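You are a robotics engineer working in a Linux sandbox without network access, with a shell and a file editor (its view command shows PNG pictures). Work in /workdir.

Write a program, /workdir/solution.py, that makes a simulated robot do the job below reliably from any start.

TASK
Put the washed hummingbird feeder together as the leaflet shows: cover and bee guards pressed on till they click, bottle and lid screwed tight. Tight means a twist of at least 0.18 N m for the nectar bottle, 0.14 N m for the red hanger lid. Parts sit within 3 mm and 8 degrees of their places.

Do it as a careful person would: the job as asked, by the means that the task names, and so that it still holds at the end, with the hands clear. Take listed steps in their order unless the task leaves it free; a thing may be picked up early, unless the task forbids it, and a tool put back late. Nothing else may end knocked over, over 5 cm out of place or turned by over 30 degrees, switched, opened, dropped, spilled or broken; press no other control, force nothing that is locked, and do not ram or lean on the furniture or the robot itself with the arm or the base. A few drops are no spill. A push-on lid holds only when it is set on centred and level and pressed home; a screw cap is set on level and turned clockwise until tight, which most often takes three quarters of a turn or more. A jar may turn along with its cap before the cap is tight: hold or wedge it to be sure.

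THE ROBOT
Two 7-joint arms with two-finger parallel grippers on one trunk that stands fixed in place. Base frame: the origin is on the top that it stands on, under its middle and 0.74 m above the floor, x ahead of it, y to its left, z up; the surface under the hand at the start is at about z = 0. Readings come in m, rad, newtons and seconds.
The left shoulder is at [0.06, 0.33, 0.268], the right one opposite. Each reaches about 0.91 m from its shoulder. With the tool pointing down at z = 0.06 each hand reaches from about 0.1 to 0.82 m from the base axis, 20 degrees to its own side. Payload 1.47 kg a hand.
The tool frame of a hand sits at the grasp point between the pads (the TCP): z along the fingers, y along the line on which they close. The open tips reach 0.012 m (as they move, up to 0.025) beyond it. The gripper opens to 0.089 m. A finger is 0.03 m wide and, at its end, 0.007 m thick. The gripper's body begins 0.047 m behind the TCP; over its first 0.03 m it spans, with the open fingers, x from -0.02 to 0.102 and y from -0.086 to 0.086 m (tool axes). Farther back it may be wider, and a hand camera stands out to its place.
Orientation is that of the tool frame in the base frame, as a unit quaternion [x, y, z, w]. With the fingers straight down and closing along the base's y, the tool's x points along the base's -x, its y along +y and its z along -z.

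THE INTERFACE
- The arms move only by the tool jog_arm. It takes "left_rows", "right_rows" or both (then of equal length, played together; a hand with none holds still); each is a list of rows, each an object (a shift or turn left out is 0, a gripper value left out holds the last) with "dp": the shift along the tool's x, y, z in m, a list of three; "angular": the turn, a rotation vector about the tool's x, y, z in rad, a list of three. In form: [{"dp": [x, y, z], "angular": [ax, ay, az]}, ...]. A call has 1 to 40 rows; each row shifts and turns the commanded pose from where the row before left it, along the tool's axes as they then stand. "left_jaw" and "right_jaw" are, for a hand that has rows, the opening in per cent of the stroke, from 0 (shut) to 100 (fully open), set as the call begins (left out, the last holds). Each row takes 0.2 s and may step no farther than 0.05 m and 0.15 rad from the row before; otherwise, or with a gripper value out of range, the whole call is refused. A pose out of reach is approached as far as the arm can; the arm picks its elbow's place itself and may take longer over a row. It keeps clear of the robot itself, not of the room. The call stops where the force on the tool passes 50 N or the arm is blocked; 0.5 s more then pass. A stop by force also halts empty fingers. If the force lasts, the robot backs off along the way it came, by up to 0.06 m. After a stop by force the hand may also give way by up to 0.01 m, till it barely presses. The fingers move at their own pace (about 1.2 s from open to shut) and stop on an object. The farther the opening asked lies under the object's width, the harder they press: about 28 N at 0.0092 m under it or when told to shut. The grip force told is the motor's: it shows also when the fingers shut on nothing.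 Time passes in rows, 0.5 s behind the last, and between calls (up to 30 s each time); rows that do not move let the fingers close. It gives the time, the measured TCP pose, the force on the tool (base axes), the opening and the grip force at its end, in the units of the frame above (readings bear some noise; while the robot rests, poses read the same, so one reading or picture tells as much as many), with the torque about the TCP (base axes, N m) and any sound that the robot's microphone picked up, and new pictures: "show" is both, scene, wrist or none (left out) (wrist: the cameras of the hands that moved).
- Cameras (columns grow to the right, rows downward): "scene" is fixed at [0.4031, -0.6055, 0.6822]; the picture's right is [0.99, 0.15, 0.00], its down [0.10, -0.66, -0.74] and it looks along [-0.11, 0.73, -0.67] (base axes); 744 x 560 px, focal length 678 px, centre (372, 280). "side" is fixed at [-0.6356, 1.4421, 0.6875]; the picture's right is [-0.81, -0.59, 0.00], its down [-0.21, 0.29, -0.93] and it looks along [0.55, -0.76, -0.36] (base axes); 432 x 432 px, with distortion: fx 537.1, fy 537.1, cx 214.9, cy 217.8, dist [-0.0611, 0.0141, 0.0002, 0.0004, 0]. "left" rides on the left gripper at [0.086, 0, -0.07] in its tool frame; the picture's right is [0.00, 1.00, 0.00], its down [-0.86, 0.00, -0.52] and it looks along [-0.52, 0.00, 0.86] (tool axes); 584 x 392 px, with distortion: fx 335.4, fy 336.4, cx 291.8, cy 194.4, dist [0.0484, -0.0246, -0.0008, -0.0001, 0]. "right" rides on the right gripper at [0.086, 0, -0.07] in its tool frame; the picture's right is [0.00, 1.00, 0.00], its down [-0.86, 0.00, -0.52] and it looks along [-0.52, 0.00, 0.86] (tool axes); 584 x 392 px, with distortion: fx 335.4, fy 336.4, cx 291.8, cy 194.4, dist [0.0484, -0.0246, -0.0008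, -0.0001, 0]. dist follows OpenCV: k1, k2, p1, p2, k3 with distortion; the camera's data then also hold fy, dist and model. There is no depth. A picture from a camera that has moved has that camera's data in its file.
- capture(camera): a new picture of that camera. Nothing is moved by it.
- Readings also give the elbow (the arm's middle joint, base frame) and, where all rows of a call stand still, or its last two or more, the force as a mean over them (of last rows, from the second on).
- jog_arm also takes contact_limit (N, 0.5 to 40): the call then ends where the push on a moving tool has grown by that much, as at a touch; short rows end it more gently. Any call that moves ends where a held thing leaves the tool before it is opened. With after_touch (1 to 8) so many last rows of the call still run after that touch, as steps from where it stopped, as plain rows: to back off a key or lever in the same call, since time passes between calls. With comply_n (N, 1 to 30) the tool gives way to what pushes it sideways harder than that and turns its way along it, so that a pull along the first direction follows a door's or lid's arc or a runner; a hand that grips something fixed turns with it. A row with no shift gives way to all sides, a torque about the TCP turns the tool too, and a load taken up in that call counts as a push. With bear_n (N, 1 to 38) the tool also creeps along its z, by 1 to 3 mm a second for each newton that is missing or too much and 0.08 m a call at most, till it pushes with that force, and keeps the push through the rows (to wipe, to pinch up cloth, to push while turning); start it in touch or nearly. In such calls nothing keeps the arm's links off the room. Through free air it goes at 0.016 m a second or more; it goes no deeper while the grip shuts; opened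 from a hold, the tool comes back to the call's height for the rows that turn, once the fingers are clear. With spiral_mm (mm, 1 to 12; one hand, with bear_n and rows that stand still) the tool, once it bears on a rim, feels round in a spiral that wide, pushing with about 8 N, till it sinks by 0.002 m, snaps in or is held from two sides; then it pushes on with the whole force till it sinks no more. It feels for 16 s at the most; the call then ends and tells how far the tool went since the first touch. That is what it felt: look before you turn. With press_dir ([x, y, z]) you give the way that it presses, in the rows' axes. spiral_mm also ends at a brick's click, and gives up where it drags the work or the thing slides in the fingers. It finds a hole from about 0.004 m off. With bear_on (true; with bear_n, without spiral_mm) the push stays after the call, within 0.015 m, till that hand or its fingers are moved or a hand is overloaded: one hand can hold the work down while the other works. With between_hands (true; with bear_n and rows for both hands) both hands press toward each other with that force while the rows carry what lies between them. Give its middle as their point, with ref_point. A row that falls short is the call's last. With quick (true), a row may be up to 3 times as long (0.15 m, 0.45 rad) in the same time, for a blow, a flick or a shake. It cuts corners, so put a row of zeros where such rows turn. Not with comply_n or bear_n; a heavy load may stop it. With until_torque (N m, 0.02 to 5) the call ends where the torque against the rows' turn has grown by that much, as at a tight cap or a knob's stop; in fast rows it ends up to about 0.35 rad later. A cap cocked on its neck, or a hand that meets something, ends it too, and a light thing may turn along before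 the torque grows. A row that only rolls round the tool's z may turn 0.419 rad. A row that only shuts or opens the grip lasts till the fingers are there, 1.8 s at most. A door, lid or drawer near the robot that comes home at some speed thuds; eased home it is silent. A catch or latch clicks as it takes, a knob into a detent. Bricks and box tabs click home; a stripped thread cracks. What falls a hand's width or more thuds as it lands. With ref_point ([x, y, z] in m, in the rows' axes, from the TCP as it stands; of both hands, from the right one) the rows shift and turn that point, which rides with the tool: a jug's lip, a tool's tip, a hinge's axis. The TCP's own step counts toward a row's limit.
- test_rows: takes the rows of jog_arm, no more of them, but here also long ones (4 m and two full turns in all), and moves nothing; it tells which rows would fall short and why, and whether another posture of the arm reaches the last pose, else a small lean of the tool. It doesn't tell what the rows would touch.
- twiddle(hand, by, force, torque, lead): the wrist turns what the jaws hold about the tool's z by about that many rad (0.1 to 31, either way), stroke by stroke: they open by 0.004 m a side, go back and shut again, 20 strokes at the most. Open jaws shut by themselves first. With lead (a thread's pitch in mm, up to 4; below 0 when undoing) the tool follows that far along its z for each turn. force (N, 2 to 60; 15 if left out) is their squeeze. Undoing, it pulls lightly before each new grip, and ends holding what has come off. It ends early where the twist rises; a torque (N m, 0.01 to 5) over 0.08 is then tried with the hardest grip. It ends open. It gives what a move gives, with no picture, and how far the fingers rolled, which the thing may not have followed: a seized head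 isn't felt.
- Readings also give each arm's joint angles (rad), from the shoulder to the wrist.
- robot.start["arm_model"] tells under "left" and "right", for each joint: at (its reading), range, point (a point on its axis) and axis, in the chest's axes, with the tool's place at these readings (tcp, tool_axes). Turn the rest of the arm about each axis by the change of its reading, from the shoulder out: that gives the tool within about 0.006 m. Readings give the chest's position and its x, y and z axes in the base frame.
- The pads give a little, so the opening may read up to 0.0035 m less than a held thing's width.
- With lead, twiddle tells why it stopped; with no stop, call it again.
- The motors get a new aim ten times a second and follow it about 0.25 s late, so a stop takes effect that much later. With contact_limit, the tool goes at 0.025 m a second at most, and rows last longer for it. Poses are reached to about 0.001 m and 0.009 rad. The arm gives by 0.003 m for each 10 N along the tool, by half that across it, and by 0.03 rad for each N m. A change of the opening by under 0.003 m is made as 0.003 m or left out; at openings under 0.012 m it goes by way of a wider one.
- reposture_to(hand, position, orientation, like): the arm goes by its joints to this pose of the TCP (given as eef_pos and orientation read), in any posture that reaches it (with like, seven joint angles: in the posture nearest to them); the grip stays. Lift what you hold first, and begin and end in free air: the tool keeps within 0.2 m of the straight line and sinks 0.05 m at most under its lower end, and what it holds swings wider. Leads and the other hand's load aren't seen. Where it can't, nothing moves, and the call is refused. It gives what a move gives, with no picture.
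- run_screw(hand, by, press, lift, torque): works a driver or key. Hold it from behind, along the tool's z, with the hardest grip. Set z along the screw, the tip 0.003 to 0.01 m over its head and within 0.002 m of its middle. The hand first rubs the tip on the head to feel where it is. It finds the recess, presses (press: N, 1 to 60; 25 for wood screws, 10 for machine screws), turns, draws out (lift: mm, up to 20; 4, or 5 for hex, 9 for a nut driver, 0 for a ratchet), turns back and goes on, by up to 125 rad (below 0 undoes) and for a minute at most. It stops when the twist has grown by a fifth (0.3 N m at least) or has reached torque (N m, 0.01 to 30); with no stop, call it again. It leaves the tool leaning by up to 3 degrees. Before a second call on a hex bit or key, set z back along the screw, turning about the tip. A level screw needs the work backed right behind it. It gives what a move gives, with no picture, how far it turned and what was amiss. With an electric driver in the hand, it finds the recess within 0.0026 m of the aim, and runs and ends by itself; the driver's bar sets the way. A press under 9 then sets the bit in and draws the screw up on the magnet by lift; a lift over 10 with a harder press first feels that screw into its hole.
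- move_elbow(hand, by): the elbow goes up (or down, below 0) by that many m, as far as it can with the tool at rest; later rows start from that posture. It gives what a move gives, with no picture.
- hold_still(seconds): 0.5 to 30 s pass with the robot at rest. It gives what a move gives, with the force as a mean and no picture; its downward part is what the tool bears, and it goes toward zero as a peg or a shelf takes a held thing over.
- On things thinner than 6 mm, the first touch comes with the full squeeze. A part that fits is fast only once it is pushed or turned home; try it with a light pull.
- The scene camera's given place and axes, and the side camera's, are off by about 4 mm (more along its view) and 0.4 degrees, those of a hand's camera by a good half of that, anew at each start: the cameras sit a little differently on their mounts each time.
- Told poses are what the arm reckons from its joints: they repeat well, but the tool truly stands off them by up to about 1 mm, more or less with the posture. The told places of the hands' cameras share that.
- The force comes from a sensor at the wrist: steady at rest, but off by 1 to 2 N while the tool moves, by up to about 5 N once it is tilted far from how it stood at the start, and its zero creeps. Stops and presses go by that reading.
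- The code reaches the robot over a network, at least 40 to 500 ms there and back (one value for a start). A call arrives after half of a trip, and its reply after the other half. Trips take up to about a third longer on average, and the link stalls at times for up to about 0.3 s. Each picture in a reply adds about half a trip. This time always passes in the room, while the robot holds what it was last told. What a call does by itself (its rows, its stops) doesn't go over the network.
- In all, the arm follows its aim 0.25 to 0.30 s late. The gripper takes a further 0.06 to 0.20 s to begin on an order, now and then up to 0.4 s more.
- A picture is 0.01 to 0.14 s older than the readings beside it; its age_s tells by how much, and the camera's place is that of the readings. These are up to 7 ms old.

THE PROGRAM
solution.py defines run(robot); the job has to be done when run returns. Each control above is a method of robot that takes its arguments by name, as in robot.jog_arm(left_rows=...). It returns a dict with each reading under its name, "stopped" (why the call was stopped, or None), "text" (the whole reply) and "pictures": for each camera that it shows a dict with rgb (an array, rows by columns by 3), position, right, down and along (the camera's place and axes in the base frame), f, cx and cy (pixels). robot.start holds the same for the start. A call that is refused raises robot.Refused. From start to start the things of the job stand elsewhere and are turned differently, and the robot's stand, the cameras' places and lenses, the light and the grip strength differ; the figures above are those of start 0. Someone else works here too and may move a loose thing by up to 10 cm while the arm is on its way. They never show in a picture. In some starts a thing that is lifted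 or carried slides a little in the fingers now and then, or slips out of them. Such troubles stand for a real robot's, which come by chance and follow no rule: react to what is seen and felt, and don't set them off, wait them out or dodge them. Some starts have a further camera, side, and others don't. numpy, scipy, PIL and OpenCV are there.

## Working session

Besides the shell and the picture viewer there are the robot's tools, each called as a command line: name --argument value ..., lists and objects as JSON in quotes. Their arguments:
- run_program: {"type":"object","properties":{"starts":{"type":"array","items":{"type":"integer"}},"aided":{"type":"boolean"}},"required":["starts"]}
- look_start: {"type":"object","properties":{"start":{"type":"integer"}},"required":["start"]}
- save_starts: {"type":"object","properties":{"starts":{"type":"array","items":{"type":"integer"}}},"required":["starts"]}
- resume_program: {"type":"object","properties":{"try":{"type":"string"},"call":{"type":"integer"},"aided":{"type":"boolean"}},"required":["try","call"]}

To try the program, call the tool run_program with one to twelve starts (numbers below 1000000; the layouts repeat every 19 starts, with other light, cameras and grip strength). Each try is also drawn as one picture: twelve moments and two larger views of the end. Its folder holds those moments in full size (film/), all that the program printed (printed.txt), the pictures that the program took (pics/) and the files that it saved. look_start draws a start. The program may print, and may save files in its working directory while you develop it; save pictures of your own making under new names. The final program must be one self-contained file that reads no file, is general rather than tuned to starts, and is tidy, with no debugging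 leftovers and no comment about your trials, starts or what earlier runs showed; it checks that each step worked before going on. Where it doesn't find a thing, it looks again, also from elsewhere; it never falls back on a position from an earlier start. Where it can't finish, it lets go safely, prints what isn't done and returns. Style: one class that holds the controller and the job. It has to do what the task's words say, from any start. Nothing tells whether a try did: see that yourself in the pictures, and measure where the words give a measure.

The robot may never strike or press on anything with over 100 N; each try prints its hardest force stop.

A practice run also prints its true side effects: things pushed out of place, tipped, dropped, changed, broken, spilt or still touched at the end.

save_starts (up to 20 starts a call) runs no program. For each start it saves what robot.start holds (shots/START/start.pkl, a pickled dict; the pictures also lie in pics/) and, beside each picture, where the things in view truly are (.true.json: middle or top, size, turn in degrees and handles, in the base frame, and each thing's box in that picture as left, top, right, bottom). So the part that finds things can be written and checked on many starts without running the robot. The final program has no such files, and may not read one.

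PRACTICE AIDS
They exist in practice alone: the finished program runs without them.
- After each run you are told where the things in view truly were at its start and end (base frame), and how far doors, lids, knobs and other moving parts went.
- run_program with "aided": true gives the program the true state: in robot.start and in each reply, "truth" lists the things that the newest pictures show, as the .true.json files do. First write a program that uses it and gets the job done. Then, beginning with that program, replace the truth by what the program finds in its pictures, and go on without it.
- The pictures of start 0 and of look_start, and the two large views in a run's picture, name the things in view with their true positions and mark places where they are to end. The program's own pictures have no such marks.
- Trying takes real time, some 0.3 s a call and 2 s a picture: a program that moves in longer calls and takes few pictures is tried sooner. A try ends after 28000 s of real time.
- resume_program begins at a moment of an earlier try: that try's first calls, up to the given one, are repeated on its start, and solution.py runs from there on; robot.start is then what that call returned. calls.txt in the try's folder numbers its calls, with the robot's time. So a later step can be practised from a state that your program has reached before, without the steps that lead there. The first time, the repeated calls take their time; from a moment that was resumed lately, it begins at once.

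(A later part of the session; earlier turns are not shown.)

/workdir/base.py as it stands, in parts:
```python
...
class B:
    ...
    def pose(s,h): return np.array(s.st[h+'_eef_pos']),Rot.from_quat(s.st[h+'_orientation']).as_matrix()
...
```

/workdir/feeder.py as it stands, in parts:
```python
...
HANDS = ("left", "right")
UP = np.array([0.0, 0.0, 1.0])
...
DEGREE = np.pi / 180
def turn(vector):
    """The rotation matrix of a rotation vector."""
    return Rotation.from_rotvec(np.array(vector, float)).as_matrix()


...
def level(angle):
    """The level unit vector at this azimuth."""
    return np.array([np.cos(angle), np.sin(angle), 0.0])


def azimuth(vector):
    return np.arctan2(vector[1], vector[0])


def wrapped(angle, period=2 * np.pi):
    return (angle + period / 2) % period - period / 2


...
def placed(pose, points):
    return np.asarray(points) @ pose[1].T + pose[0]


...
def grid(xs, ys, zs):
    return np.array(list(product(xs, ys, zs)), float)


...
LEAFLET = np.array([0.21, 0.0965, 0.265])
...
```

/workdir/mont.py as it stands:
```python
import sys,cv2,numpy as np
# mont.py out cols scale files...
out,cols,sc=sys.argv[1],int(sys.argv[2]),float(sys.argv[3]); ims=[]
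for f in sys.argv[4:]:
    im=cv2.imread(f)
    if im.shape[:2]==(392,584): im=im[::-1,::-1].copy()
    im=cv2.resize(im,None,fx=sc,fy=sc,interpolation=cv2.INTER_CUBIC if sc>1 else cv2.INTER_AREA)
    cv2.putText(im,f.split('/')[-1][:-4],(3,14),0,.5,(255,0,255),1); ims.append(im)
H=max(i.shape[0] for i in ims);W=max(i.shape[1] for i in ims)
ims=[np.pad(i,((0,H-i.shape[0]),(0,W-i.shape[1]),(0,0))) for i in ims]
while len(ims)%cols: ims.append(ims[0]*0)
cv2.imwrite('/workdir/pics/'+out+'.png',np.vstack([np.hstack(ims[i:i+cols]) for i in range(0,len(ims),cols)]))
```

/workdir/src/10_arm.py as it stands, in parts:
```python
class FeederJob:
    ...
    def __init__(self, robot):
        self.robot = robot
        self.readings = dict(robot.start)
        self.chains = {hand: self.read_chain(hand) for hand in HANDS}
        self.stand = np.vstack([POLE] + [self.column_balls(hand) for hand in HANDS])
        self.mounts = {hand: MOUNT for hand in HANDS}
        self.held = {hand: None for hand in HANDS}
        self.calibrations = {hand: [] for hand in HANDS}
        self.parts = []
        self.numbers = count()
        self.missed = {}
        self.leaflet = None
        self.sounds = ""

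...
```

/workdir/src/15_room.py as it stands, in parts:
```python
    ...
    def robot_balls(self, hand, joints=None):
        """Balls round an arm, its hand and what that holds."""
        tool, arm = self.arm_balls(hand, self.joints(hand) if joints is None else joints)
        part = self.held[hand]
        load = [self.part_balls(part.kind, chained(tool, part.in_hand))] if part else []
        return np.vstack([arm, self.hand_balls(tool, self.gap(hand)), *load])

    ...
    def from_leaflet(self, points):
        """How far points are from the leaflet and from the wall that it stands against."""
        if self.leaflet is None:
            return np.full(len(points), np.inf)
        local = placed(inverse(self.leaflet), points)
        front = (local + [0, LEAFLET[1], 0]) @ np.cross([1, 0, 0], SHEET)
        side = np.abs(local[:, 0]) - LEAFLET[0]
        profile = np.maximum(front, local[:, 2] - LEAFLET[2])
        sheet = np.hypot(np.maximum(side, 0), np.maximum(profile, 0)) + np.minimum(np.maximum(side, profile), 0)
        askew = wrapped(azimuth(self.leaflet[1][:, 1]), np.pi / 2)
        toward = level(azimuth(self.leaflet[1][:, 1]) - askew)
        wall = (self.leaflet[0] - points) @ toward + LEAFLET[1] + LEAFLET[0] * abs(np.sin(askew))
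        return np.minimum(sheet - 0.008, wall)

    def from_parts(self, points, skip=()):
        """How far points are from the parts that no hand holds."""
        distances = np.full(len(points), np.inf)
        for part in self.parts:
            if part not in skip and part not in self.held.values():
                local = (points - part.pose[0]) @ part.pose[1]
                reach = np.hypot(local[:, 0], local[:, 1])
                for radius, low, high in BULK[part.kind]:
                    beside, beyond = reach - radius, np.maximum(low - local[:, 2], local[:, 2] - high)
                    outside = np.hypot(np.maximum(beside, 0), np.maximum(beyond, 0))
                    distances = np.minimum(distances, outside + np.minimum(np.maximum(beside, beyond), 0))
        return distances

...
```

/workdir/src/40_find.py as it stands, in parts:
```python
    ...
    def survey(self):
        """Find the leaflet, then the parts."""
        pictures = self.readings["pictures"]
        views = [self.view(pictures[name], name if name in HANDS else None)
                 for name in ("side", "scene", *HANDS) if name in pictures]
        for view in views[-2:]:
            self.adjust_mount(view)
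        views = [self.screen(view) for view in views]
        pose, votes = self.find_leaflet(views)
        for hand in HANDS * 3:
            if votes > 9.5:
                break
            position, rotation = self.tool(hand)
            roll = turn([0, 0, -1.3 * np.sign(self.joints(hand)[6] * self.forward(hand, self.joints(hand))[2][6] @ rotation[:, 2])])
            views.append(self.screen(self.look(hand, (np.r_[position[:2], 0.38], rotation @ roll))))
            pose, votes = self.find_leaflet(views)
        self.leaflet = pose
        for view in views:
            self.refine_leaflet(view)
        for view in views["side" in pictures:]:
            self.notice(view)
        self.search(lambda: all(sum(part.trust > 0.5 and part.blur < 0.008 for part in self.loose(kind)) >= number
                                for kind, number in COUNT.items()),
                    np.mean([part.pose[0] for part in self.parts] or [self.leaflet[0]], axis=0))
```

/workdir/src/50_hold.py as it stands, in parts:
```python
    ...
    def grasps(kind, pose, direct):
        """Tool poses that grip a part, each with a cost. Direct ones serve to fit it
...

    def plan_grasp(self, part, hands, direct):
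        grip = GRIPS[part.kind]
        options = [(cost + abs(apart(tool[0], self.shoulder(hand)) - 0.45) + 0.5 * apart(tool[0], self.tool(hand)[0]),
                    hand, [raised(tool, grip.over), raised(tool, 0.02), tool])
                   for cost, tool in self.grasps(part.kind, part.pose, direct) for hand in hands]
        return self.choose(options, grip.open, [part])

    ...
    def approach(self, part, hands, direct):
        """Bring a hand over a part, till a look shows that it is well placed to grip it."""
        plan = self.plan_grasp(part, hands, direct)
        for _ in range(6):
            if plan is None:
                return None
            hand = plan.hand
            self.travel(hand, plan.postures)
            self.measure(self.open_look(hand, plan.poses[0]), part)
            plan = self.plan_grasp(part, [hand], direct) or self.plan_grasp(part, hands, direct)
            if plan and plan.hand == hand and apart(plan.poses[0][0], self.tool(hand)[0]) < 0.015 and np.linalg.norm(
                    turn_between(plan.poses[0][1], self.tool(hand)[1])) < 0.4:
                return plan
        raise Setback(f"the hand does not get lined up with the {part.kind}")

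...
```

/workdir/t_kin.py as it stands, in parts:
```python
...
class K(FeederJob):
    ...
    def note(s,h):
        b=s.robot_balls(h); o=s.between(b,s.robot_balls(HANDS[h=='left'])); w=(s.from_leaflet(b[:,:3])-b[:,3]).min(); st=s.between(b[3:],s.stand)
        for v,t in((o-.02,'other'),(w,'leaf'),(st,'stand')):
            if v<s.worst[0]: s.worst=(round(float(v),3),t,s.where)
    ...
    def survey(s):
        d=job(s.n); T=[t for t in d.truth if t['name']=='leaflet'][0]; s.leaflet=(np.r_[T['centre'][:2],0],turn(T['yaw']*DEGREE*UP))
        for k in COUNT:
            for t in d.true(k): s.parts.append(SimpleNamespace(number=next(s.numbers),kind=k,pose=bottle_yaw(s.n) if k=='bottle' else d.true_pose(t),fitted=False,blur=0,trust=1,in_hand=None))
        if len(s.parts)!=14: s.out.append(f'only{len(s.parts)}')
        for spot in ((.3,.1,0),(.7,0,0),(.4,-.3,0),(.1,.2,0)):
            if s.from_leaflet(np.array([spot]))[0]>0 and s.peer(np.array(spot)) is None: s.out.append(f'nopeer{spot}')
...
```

View /workdir/pics/out.png

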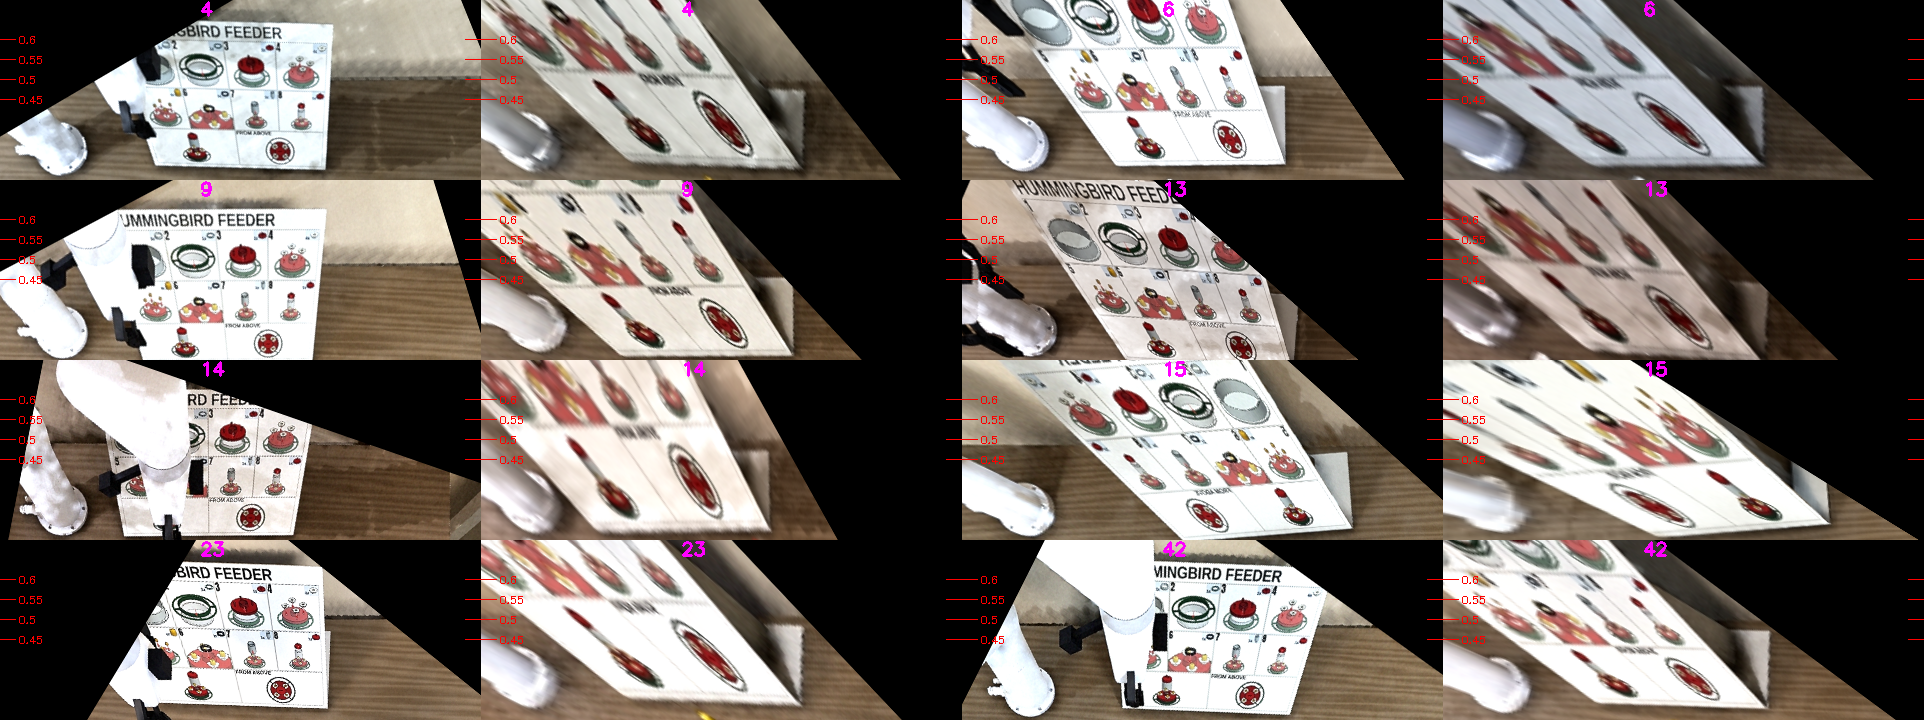

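```bash
cd /workdir && python3 mont.py out 4 0.64 shots/{4,9,14,23,42,15,16,2}/pics/*scene.png shots/{4,6,9,15}/pics/*side.png
```

```text
(no output)
```

View /workdir/pics/out.png

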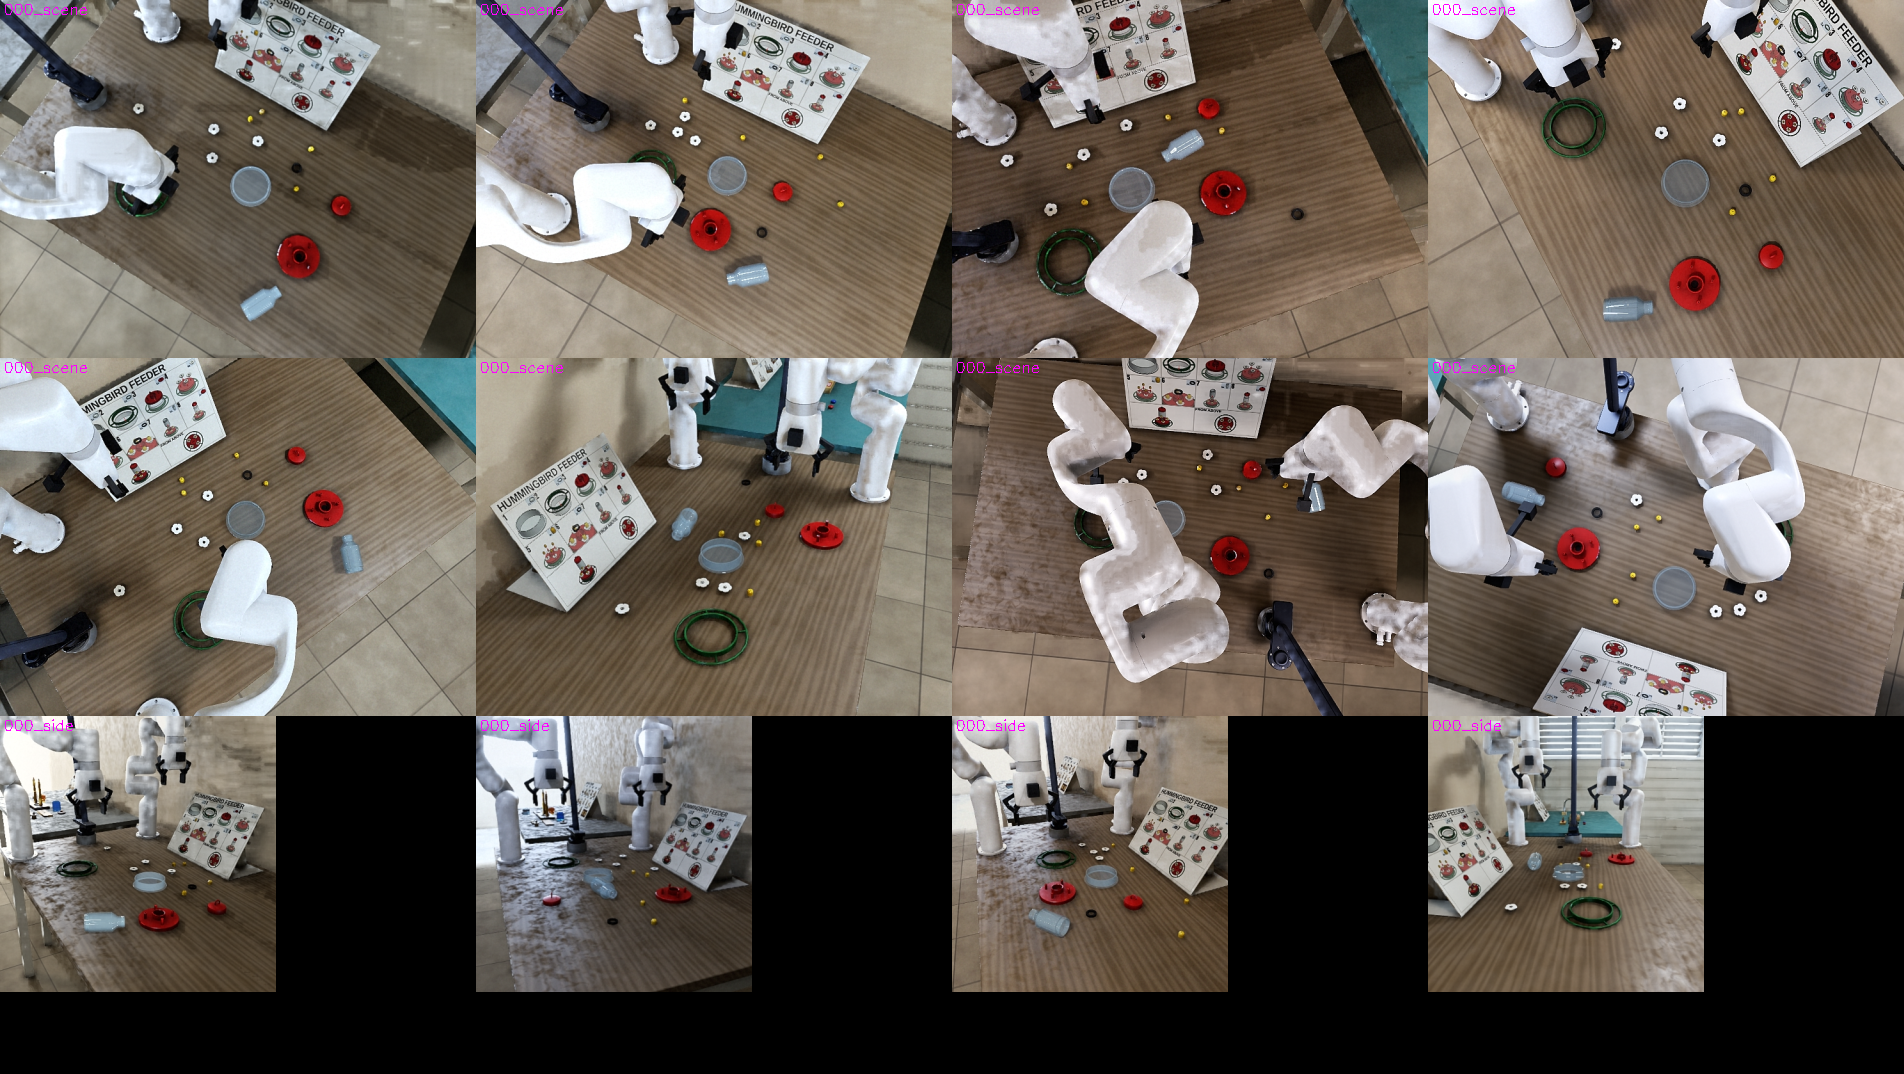

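```bash
cd /workdir && python3 - <<'E'
s=open('/workdir/src/15_room.py').read()
old=s[s.index("        askew = wrapped("):s.index("    def from_parts")]
s=s.replace(old,'''        return np.minimum(sheet - 0.008, self.wall[1] - points @ self.wall[0])

    def note_leaflet(self, pose):
        """Enter the leaflet, and the wall: that is behind it, and behind the arms as they stand."""
        toward = level(azimuth(pose[1][:, 1]) - wrapped(azimuth(pose[1][:, 1]), np.pi / 2))
        rear = placed(pose, grid((-1, 1), (1,), (0,)) * LEAFLET) @ toward
        arms = np.vstack([self.robot_balls(hand) for hand in HANDS])
        self.leaflet, self.wall = pose, (toward, max(*rear, *(arms[:, :3] @ toward + arms[:, 3])))

''')
open('/workdir/src/15_room.py','w').write(s)
s=open('/workdir/src/10_arm.py').read()
s=s.replace("        self.leaflet = None\n","        self.leaflet = self.wall = None\n")
open('/workdir/src/10_arm.py','w').write(s)
s=open('/workdir/src/40_find.py').read()
s=s.replace("        self.leaflet = pose\n","        self.note_leaflet(pose)\n")
open('/workdir/src/40_find.py','w').write(s)
s=open('/workdir/src/50_hold.py').read()
s=s.replace("def plan_grasp(self, part, hands, direct):","def plan_grasp(self, part, hands, direct, pose=None):").replace("self.grasps(part.kind, part.pose, direct)","self.grasps(part.kind, pose or part.pose, direct)")
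s=s.replace('''self.plan_grasp(
                SimpleNamespace(**{**vars(part), "pose": pose}), hands, True)''','''self.plan_grasp(part, hands, True, pose)''')
open('/workdir/src/50_hold.py','w').write(s)
s=open('/workdir/t_kin.py').read()
s=s.replace("s.leaflet=(np.r_[T['centre'][:2],0],turn(T['yaw']*DEGREE*UP))","s.note_leaflet((np.r_[T['centre'][:2],0],turn(T['yaw']*DEGREE*UP))); s.parts=[]").replace("(w,'leaf')","(w+(s.hops<1),'leaf')")
open('/workdir/t_kin.py','w').write(s)
E
cat > kin.sh <<'E'
cd /workdir; ./build.sh xb.py; (timeout 550 python3 t_kin.py 0 1 2 3 4 5 6 7 8 > /tmp/a.txt 2>&1 & timeout 550 python3 t_kin.py 9 10 11 12 13 14 15 16 17 18 > /tmp/b.txt 2>&1; wait); cat /tmp/a.txt /tmp/b.txt | sed 's/<The feeder is put together.>/OK/; s/<Not done.*/FAIL/'
E
sh kin.sh
```

```text
0 5s hops53 (0.005, 'other', 'guard') peL coL flL flL flL flL guL guR guR guR seR boR JOGFAIL(bottle) liR OK
1 6s hops65 (0.021, 'leaf', 'flower') baL (->[0.4  0.18] d0.03) peL coR flL flL flL flL guL guL guL guL seL boR liL OK
2 6s hops62 (0.041, 'other', 'lid') peL coL flL flL flL flL guL guL guL guR[stage t0] (->[0.32 0.12] d0.11) guL seL boR[stage t0] (->[ 0.3  -0.04] d0.09) boL liL OK
3 4s hops53 (0.017, 'leaf', 'guard') baL (->[0.44 0.3 ] d0.02) peL coL flL flL flL flL guL guL guL guL seL boL liL OK
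4 8s hops74 (0.018, 'leaf', 'guard') peL coL[stage t55] (->[ 0.62 -0.18] d0.21) coR flL flL flL flL guL[stage t12] (->[0.62 0.14] d0.13) guL guL guL guL seL boR JOGFAIL(bottle) liL[stage t33] (->[0.54 0.14] d0.33) liL OK
5 5s hops57 (0.014, 'leaf', 'flower') peL coL flL flL flR flL guL guL guL guL seL boL[stage t0] (->[ 0.22 -0.16] d0.15) boL liL OK
6 8s hops65 (0.018, 'leaf', 'flower') peL coL flL flL flL flR guL guL guL[stage t12] (->[0.6 0.1] d0.15) guL guL[stage t45] (->[0.6 0.1] d0.28) guL seR[stage t22] (->[ 0.62 -0.16] d0.20) seR boR[stage t0] (->[ 0.68 -0.12] d0.06) boR JOGFAIL(bottle) liR OK
7 4s hops57 (0.013, 'leaf', 'guard') peR coR flL flL flL flL guL guL guR guR seR boR liR OK
8 5s hops58 (0.016, 'stand', 'bottle') baL (->[0.38 0.24] d0.02) peL coL flL flR[stage t0] (->[0.3 0.1] d0.19) flL flL flL guL guL guL guL seL boR[stage t0] (->[ 0.3  -0.05] d0.07) boL liL OK
9 7s hops67 (0.013, 'leaf', 'guard') peL coR flR flR flR flR guL guR guL guL[stage t22] (->[0.62 0.14] d0.21) guL seR boR[stage t0] (->[ 0.59 -0.26] d0.03) boR liL OK
10 5s hops56 (0.023, 'leaf', 'guard') baL (->[0.34 0.26] d0.01) peL coL flL flL flL flL guL guL guL guL seL boR[stage t0] (->[0.43 0.04] d0.07) boL liL OK
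11 7s hops80 (0.014, 'leaf', 'guard') peL[stage t0] (->[0.28 0.36] d0.07) peR coR flR flL[stage t0] (->[0.38 0.16] d0.17) flR flL[stage t0] (->[0.38 0.16] d0.23) flR flL[stage t0] (->[0.38 0.16] d0.29) flR guR guR guR guR seR boR JOGFAIL(bottle) liR OK
12 8s hops81 (0.008, 'stand', 'seal') baL (->[0.4  0.36] d0.04) peL coL flL flL flL flL guL guL guR[stage t0] (->[0.34 0.16] d0.16) guL guL seL[stage t45] (->[ 0.14 -0.12] d0.09) seL boR[stage t0] (->[ 0.41 -0.12] d0.03) boL liL OK
13 8s hops73 (-0.003, 'other', 'flower') peL coL flL flR flR flR guR guL guL[stage t33] (->[0.6 0.1] d0.25) guL guL[stage t33] (->[0.6  0.12] d0.23) guL seL[stage t22] (->[ 0.6 -0.1] d0.18) seL boR JOGFAIL(bottle) liR OK
14 17s hops22 (0.015, 'leaf', 'cover') peL coL flL flL flL <flower: the right arm finds no free way> <flower: the right arm finds no free way> <flower: the right arm finds no free way> <flower: the right arm finds no free way> FAIL
15 7s hops69 (0.0, 'leaf', '') baR (->[ 0.3  -0.08] d0.26) peL[stage t22] (->[0.54 0.16] d0.30) peL coL flL flL flL flR[stage t22] (->[ 0.62 -0.16] d0.20) flR guR guR guR guL seL boR liR OK
16 5s hops58 (0.012, 'stand', 'seal') baL (->[0.34 0.34] d0.05) peL coR[stage t0] (->[0.3  0.14] d0.11) coL flL flL flL flL guL guL guL guL seL boL liL OK
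17 5s hops59 (0.01, 'leaf', 'flower') peL coL flL flL flL flL guL guL guL guL seR boR liL OK
18 6s hops68 (0.003, 'stand', 'guard') baL (->[0.32 0.2 ] d0.09) peL coL flL flL flL flL guL guL guL[stage t45] (->[ 0.12 -0.2 ] d0.06) guL guR seR boR JOGFAIL(bottle) liR OK
```

```bash
cd /workdir; ls; ls src; wc -l src/*; cat build.sh; cat src/00_head.py src/10_arm.py
```

```text
base.py
build.sh
cal3.pkl
cal8.pkl
calib1.py
cam.py
crop.py
dev.py
devlib.py
e1.py
e2.py
e3.py
e4.py
feeder.py
fing.py
geo.py
kin.py
kin.sh
lay.py
lg.sh
meas.py
meas2.py
mont.py
off.py
pics
runs
shots
solution.py
src
start0
t_det.py
t_kin.py
t_leaf.py
t_plan.py
t_sig.py
truth.py
x1.py
x2.py
x3.py
x4.py
x5.py
x6.py
x7.py
xb.py
00_head.py
10_arm.py
15_room.py
20_move.py
30_see.py
40_find.py
50_hold.py
60_steps.py
90_run.py
  206 src/00_head.py
   94 src/10_arm.py
   85 src/15_room.py
  158 src/20_move.py
  211 src/30_see.py
  250 src/40_find.py
  195 src/50_hold.py
  310 src/60_steps.py
    2 src/90_run.py
 1511 total
#!/bin/sh
# build.sh            -> final solution.py ; build.sh tail.py -> dev version
cd /workdir; cat src/[0-8]*.py > feeder.py; cat feeder.py dev.py > devlib.py
if [ -n "$1" ]; then cat devlib.py "$@" > solution.py; else cat feeder.py src/9*.py > solution.py; fi
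python3 -c "import ast;ast.parse(open('/workdir/solution.py').read())"
"""Puts the hummingbird feeder together as its leaflet shows.

Lengths are in metres, angles in radians. A pose is a pair (position, rotation
matrix). The origin of a part is the middle of its underside; that of the
bottle is the middle of its neck's mouth, with z along its axis.
"""
from functools import lru_cache
from itertools import count, permutations, product
from types import SimpleNamespace

import cv2
import numpy as np
from scipy.ndimage import map_coordinates, maximum_filter
from scipy.spatial import Delaunay
from scipy.spatial.distance import cdist
from scipy.spatial.transform import Rotation

HANDS = ("left", "right")
UP = np.array([0.0, 0.0, 1.0])
STROKE = 0.0889
DEGREE = np.pi / 180


def turn(vector):
    """The rotation matrix of a rotation vector."""
    return Rotation.from_rotvec(np.array(vector, float)).as_matrix()


def turn_between(first, second):
    """The rotation vector, in base axes, that takes one rotation to another."""
    return Rotation.from_matrix(second @ first.T).as_rotvec()


def heading(yaw, tilt=0.0):
    """A tool with its camera toward yaw, pointing down or tilted toward yaw."""
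    return turn(yaw * UP) @ np.diag([1.0, -1.0, -1.0]) @ turn([0, tilt, 0])


def level(angle):
    """The level unit vector at this azimuth."""
    return np.array([np.cos(angle), np.sin(angle), 0.0])


def azimuth(vector):
    return np.arctan2(vector[1], vector[0])


def wrapped(angle, period=2 * np.pi):
    return (angle + period / 2) % period - period / 2


def apart(first, second):
    """The distance of two points as seen from above."""
    return float(np.hypot(first[0] - second[0], first[1] - second[1]))


def placed(pose, points):
    return np.asarray(points) @ pose[1].T + pose[0]


def chained(first, second):
    return placed(first, second[0]), first[1] @ second[1]


def inverse(pose):
    return -pose[1].T @ pose[0], pose[1].T


def raised(pose, by):
    return pose[0] + by * UP, pose[1]


def rings(*profile, about=(0, 0), points=48):
    """Points on level circles, each given as (radius, height) in millimetres."""
    angles = np.linspace(0, 2 * np.pi, points, endpoint=False)
    return 1e-3 * np.vstack([
        np.c_[about[0] + radius * np.cos(angles), about[1] + radius * np.sin(angles),
              np.full(points, height)]
        for radius, height in profile])


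def grid(xs, ys, zs):
    return np.array(list(product(xs, ys, zs)), float)


def on_sheet(spots):
    """Spots of the leaflet's sheet, in millimetres, as points of the leaflet."""
    return 1e-3 * np.array(spots) @ np.array([(1, 0, 0), SHEET]) - [0, LEAFLET[1], 0]


def lying(middle, yaw):
    """The pose of the bottle on its side, with its neck toward yaw."""
    return np.r_[middle[:2], 0.028] + 0.065 * level(yaw), turn(np.cross(level(yaw), UP) * np.pi / 2)


def middle(pose, kind):
    return placed(pose, [0, 0, 0.065 if kind == "bottle" else 0.005])


def tip_depth(gap):
    """How far the finger tips reach beyond the TCP; the fingers swing on links."""
    return np.sqrt(0.055 ** 2 - (gap / 2 - 0.009) ** 2) - 0.0297


# The hand camera's nominal place in the tool frame.
MOUNT = (np.array([0.086, 0.0, -0.0704]), turn([0, -0.5434, 0]) @ turn(np.pi / 2 * UP))

# The edges of an open finger as its camera sees them, from the middle of the
# pad's lower edge: first end, second end, number of samples.
FINGER_EDGES = (
    ((0.015, 0.0025, -0.00115), (0.015, 0.0065, -0.00115), 6),
    ((0.015, 0.00797, -0.002), (0.015, 0.00797, -0.015), 10),
    ((0.012, 0.00095, 0.0), (-0.009, 0.00095, 0.0), 12),
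    ((-0.015, 0.0006, -0.006), (-0.015, 0.0006, -0.028), 10))

# What each kind of part looks like: convex solids and openings that make up its
# outline, and the mix of red, green and blue in which it outshines its ground.
RED, GREEN, YELLOW = (1, -1, 0), (-1, 1, 0), (0.3, 0.7, -1)
WHITE, BLACK, CLEAR = (0, 0.3, 0.7), (-1, 0, 0), (-0.7, 0, 1.1)
LOOKS = {
    "basin": dict(colour=CLEAR, solids=[rings((62, 0), (62, 3.5)), rings((56, 3.5), (56, 30))],
                  rims=[(rings((56, 30)), 1), (rings((53, 30)), -1)]),
    "rim": dict(colour=CLEAR, rims=[(rings((56, 30)), 1), (rings((53, 30)), -1)]),
    "perch": dict(colour=GREEN, solids=[rings((60.5, 0), (60.5, 13.7))],
                  holes=[rings((57, 0)), rings((57, 13.7))],
                  rims=[(rings((85.2, 2.5)), 1), (rings((79.6, 2.5)), -1)]),
    "cover": dict(colour=RED, solids=[rings((60.3, 0), (60.3, 11.7), (59, 13))]),
    "flower": dict(colour=WHITE, solids=[
        rings((9.3, 8.7), (9.3, 11), about=7.9 * level(k * 72 * DEGREE), points=24) for k in range(5)]),
    "guard": dict(colour=YELLOW, solids=[rings((7.6, 0), (7.5, 9.5), (6.6, 11.5), (4, 14.3), points=24)]),
    "seal": dict(colour=BLACK, solids=[rings((15.5, 0), (15.5, 6))],
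                 holes=[rings((10, 0)), rings((10, 6))]),
    "bottle": dict(colour=CLEAR, solids=[
        rings((15.5, 0), (15.5, 19)), rings((15.5, 19), (28, 35), (28, 102)), rings((25, 102), (25, 112))]),
    "lid": dict(colour=RED, solids=[rings((29.1, 0), (29.1, 12), (28, 15), (8, 20))]),
}

# How each kind stands out on a map of the table: the radii between which it shows its
# colour and between which the table does, its height there, and the least excess.
# Larger kinds come first.
BLOBS = dict(
    cover=((0.022, 0.055), (0.068, 0.082), 0.013, 0.6), lid=((0, 0.025), (0.038, 0.052), 0.015, 0.7),
    perch=((0.056, 0.062), (0.03, 0.05), 0.008, 0.22), basin=((0, 0.055), (0.068, 0.085), 0.015, 0.14),
    bottle=((0, 0.026), (0.06, 0.075), 0.028, 0.25), flower=((0.005, 0.014), (0.022, 0.032), 0.01, 0.45),
    guard=((0, 0.006), (0.014, 0.022), 0.008, 0.35), seal=((0.01, 0.015), (0.02, 0.027), 0.004, 0.6))

# How many there are of each kind, and the cylinders that enclose one: radius,
# lower end, upper end.
COUNT = dict(basin=1, perch=1, cover=1, flower=4, guard=4, seal=1, bottle=1, lid=1)
BULK = dict(basin=[(0.062, 0, 0.004), (0.056, 0, 0.030)], perch=[(0.086, 0, 0.005), (0.061, 0, 0.014)],
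            cover=[(0.0605, 0, 0.013), (0.045, 0, 0.031)], flower=[(0.017, 0, 0.011)],
            guard=[(0.0076, 0, 0.0145)], seal=[(0.0155, 0, 0.006)],
            bottle=[(0.028, 0.022, 0.112), (0.0155, 0, 0.022)], lid=[(0.0295, 0, 0.02), (0.012, 0, 0.037)])

# How each kind is gripped: the height of the finger tips over its underside, the
# opening on the way to it, the opening asked for, the opening that then results,
# and how far over the grip the hand stays on its way there and back.
GRIPS = {kind: SimpleNamespace(tips=tips, open=wide, shut=shut, width=width, over=over)
         for kind, (tips, wide, shut, width, over) in dict(
             basin=(0.015, 0.022, 0, 0.003, 0.09), perch=(0.007, 0.02, 0, 0.0053, 0.1),
             cover=(0.015, 0.052, 0, 0.04, 0.07), flower=(0.006, 0.046, 0.026, 0.0304, 0.06),
             guard=(0.003, 0.03, 0, 0.015, 0.06), seal=(0.0015, 0.045, 0, 0.0155, 0.06),
             bottle=(0, 0.08, 0, 0.056, 0.08), lid=(0.002, 0.08, 0, 0.0586, 0.07)).items()}

# The height of each kind on the feeder: where it may first touch, where it comes
# to rest when it is set on, and where it is when pressed or screwed home.
SEATS = {kind: SimpleNamespace(entry=entry, rest=rest, home=home) for kind, (entry, rest, home) in dict(
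    perch=(0.03, 0.0035, 0.0035), cover=(0.03, 0.023, 0.022), flower=(0.053, 0.034, 0.034),
    guard=(0.053, 0.0466, 0.0454), seal=(0.0505, 0.035, 0.035), bottle=(0.0505, 0.0464, 0.04),
    lid=(0.152, 0.1474, 0.141)).items()}

# Balls (x, y, z, radius) that enclose a finger, from the middle of its pad's lower
# edge, the rest of the hand, from the TCP, and the pole between the arms.
FINGER = np.vstack([
    np.c_[grid((-0.0115, -0.004, 0.004, 0.0115), (0.0035,), (-0.003, -0.009, -0.015)), [0.0045] * 12],
    np.c_[grid((-0.008, 0.008), (0.007,), (-0.026, -0.038)), [0.01] * 4],
    [(0, 0.016, -0.055, 0.018), (0, 0.02, -0.072, 0.022)]])
HAND = np.vstack([
    np.c_[grid((0,), (-0.02, 0.02), (-0.073,)), [0.028] * 2],
    np.c_[grid((0,), (-0.022, 0.022), (-0.1, -0.13)), [0.042] * 4],
    [(0, 0, -0.165, 0.05), (0, 0, -0.205, 0.052), (-0.053, 0, -0.11, 0.032),
     (0.088, 0, -0.076, 0.026), (0.064, 0, -0.098, 0.018)]])
POLE = np.vstack([
    [(0, 0, 0.02, 0.055), (0, 0, 0.07, 0.055), (0.04, 0, 0.09, 0.035), (-0.06, 0, 0.1, 0.045)],
    np.linspace((0, 0, 0.12, 0.03), (-0.16, 0, 0.8, 0.03), 18)])

# The middles of the tops of the cover's four ports.
PORTS = rings((41, 31), points=4)

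# The leaflet: half its width and depth, its height, and the way its sheet rises
# from its foot; then red and blank spots on the sheet (across, up; millimetres).
LEAFLET = np.array([0.21, 0.0965, 0.265])
SHEET = np.array([0, np.cos(62 * DEGREE), np.sin(62 * DEGREE)])
RED_SPOTS = ((50, 233), (150, 218), (-150, 130), (-75, 115), (-25, 113), (50, 120), (150, 120),
             (150, 157), (-101, 84), (-101, 35), (101, 48))
BLANK_SPOTS = ((-175, 30), (-175, 75), (-35, 30), (-35, 75), (30, 30), (175, 30), (175, 75),
               (10, 150), (100, 150), (175, 285))

# The part of the table that the hands can reach, as a map.
MAP_CORNER, MAP_SIZE = np.array([-0.15, -1.0]), np.array([1.2, 2.0])


class Setback(Exception):
    """A step did not work; it may be tried again."""


class FeederJob:
    """The controller of both arms and the assembly that they do."""

    def __init__(self, robot):
        self.robot = robot
        self.readings = dict(robot.start)
        self.chains = {hand: self.read_chain(hand) for hand in HANDS}
        self.stand = np.vstack([POLE] + [self.column_balls(hand) for hand in HANDS])
        self.mounts = {hand: MOUNT for hand in HANDS}
        self.held = {hand: None for hand in HANDS}
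        self.calibrations = {hand: [] for hand in HANDS}
        self.parts = []
        self.numbers = count()
        self.missed = {}
        self.leaflet = self.wall = None
        self.sounds = ""

    # ---------------------------------------------------------------- readings

    def call(self, control, **arguments):
        """Run one control of the robot, and keep what it reads and hears."""
        reply = getattr(self.robot, control)(**arguments)
        self.readings.update(reply)
        self.sounds += " ".join(line for line in reply["text"].lower().splitlines()
                                if line.startswith(("sound", "heard")))
        for hand, part in self.held.items():
            if part and self.gap(hand) < GRIPS[part.kind].width - min(0.0035, 0.6 * GRIPS[part.kind].width):
                self.forget(part)
                raise Setback(f"the {part.kind} slipped out of the {hand} hand")
        return reply

    def tool(self, hand):
        return (np.array(self.readings[hand + "_eef_pos"], float),
                Rotation.from_quat(self.readings[hand + "_orientation"]).as_matrix())

    def joints(self, hand):
        return np.array(self.readings[hand + "_joint angles"], float)

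    def gap(self, hand):
        return float(np.clip(self.readings[hand + "_finger_gap"], 0, STROKE))

    def force(self, hand):
        return np.array(self.readings[hand + "_contact_force"], float)

    # -------------------------------------------------------------- kinematics

    def read_chain(self, hand):
        model = self.readings["arm_model"][hand]
        chest = np.array(self.readings["chest position"]), np.array(self.readings["chest axes"]).T
        axes = np.array(model["axis"]) @ chest[1].T
        axes /= np.linalg.norm(axes, axis=1, keepdims=True)
        rotation = Rotation.from_matrix(chest[1] @ np.array(model["tool_axes"]).T).as_matrix()
        return SimpleNamespace(
            angles=np.array(model["at"]), limits=np.array(model["range"]), axes=axes,
            points=placed(chest, model["point"]), crosses=[np.cross(np.eye(3), axis) for axis in axes],
            tool=(placed(chest, model["tcp"]), rotation))

    def shoulder(self, hand):
        return self.chains[hand].points[0]

    def forward(self, hand, joints):
        """The tool's pose, and a point and the axis of each joint, at these angles."""
        chain = self.chains[hand]
        shift, rotation, points, axes = np.zeros(3), np.eye(3), [], []
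        for point, axis, cross, angle in zip(chain.points, chain.axes, chain.crosses, joints - chain.angles):
            points.append(rotation @ point + shift)
            axes.append(rotation @ axis)
            rotation = rotation @ (np.eye(3) + np.sin(angle) * cross + (1 - np.cos(angle)) * cross @ cross)
            shift = points[-1] - rotation @ point
        return chained((shift, rotation), chain.tool), np.array(points), np.array(axes)

    def solve(self, hand, pose, swivel=0.0, near=None):
        """Joint angles for a pose, elbow up and well inside their ranges, or None."""
        chain = self.chains[hand]
        if near is None:
            out = azimuth(pose[0] - 0.2 * pose[1][:, 2] - self.shoulder(hand))
            joints = np.array([out * np.sign(chain.axes[0, 2]) - 0.8 * swivel, 0, swivel, 1.8, 0, 1.2, 0])
            (_, rotation), _, axes = self.forward(hand, joints)
            joints[6] = azimuth(rotation.T @ pose[1][:, 0]) * np.sign(axes[6] @ rotation[:, 2])
        else:
            joints = np.array(near)
        free = [0, 1, 3, 4, 5, 6]
        for _ in range(40):
            (position, rotation), points, axes = self.forward(hand, joints)
            error = np.r_[pose[0] - position, 0.3 * turn_between(rotation, pose[1])]
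            if np.linalg.norm(error) < 3e-4:
                joints[6] = wrapped(joints[6])
                room = np.minimum(joints - chain.limits[:, 0], chain.limits[:, 1] - joints)
                return joints if room.min() > 0.12 and joints[3] > 0.5 else None
            slopes = np.r_[np.cross(axes, position - points).T, 0.3 * axes.T][:, free]
            step = np.linalg.solve(slopes.T @ slopes + 1e-4 * np.eye(6), slopes.T @ error)
            joints[free] += step / max(1, np.abs(step).max() / 0.4)
        return None
```

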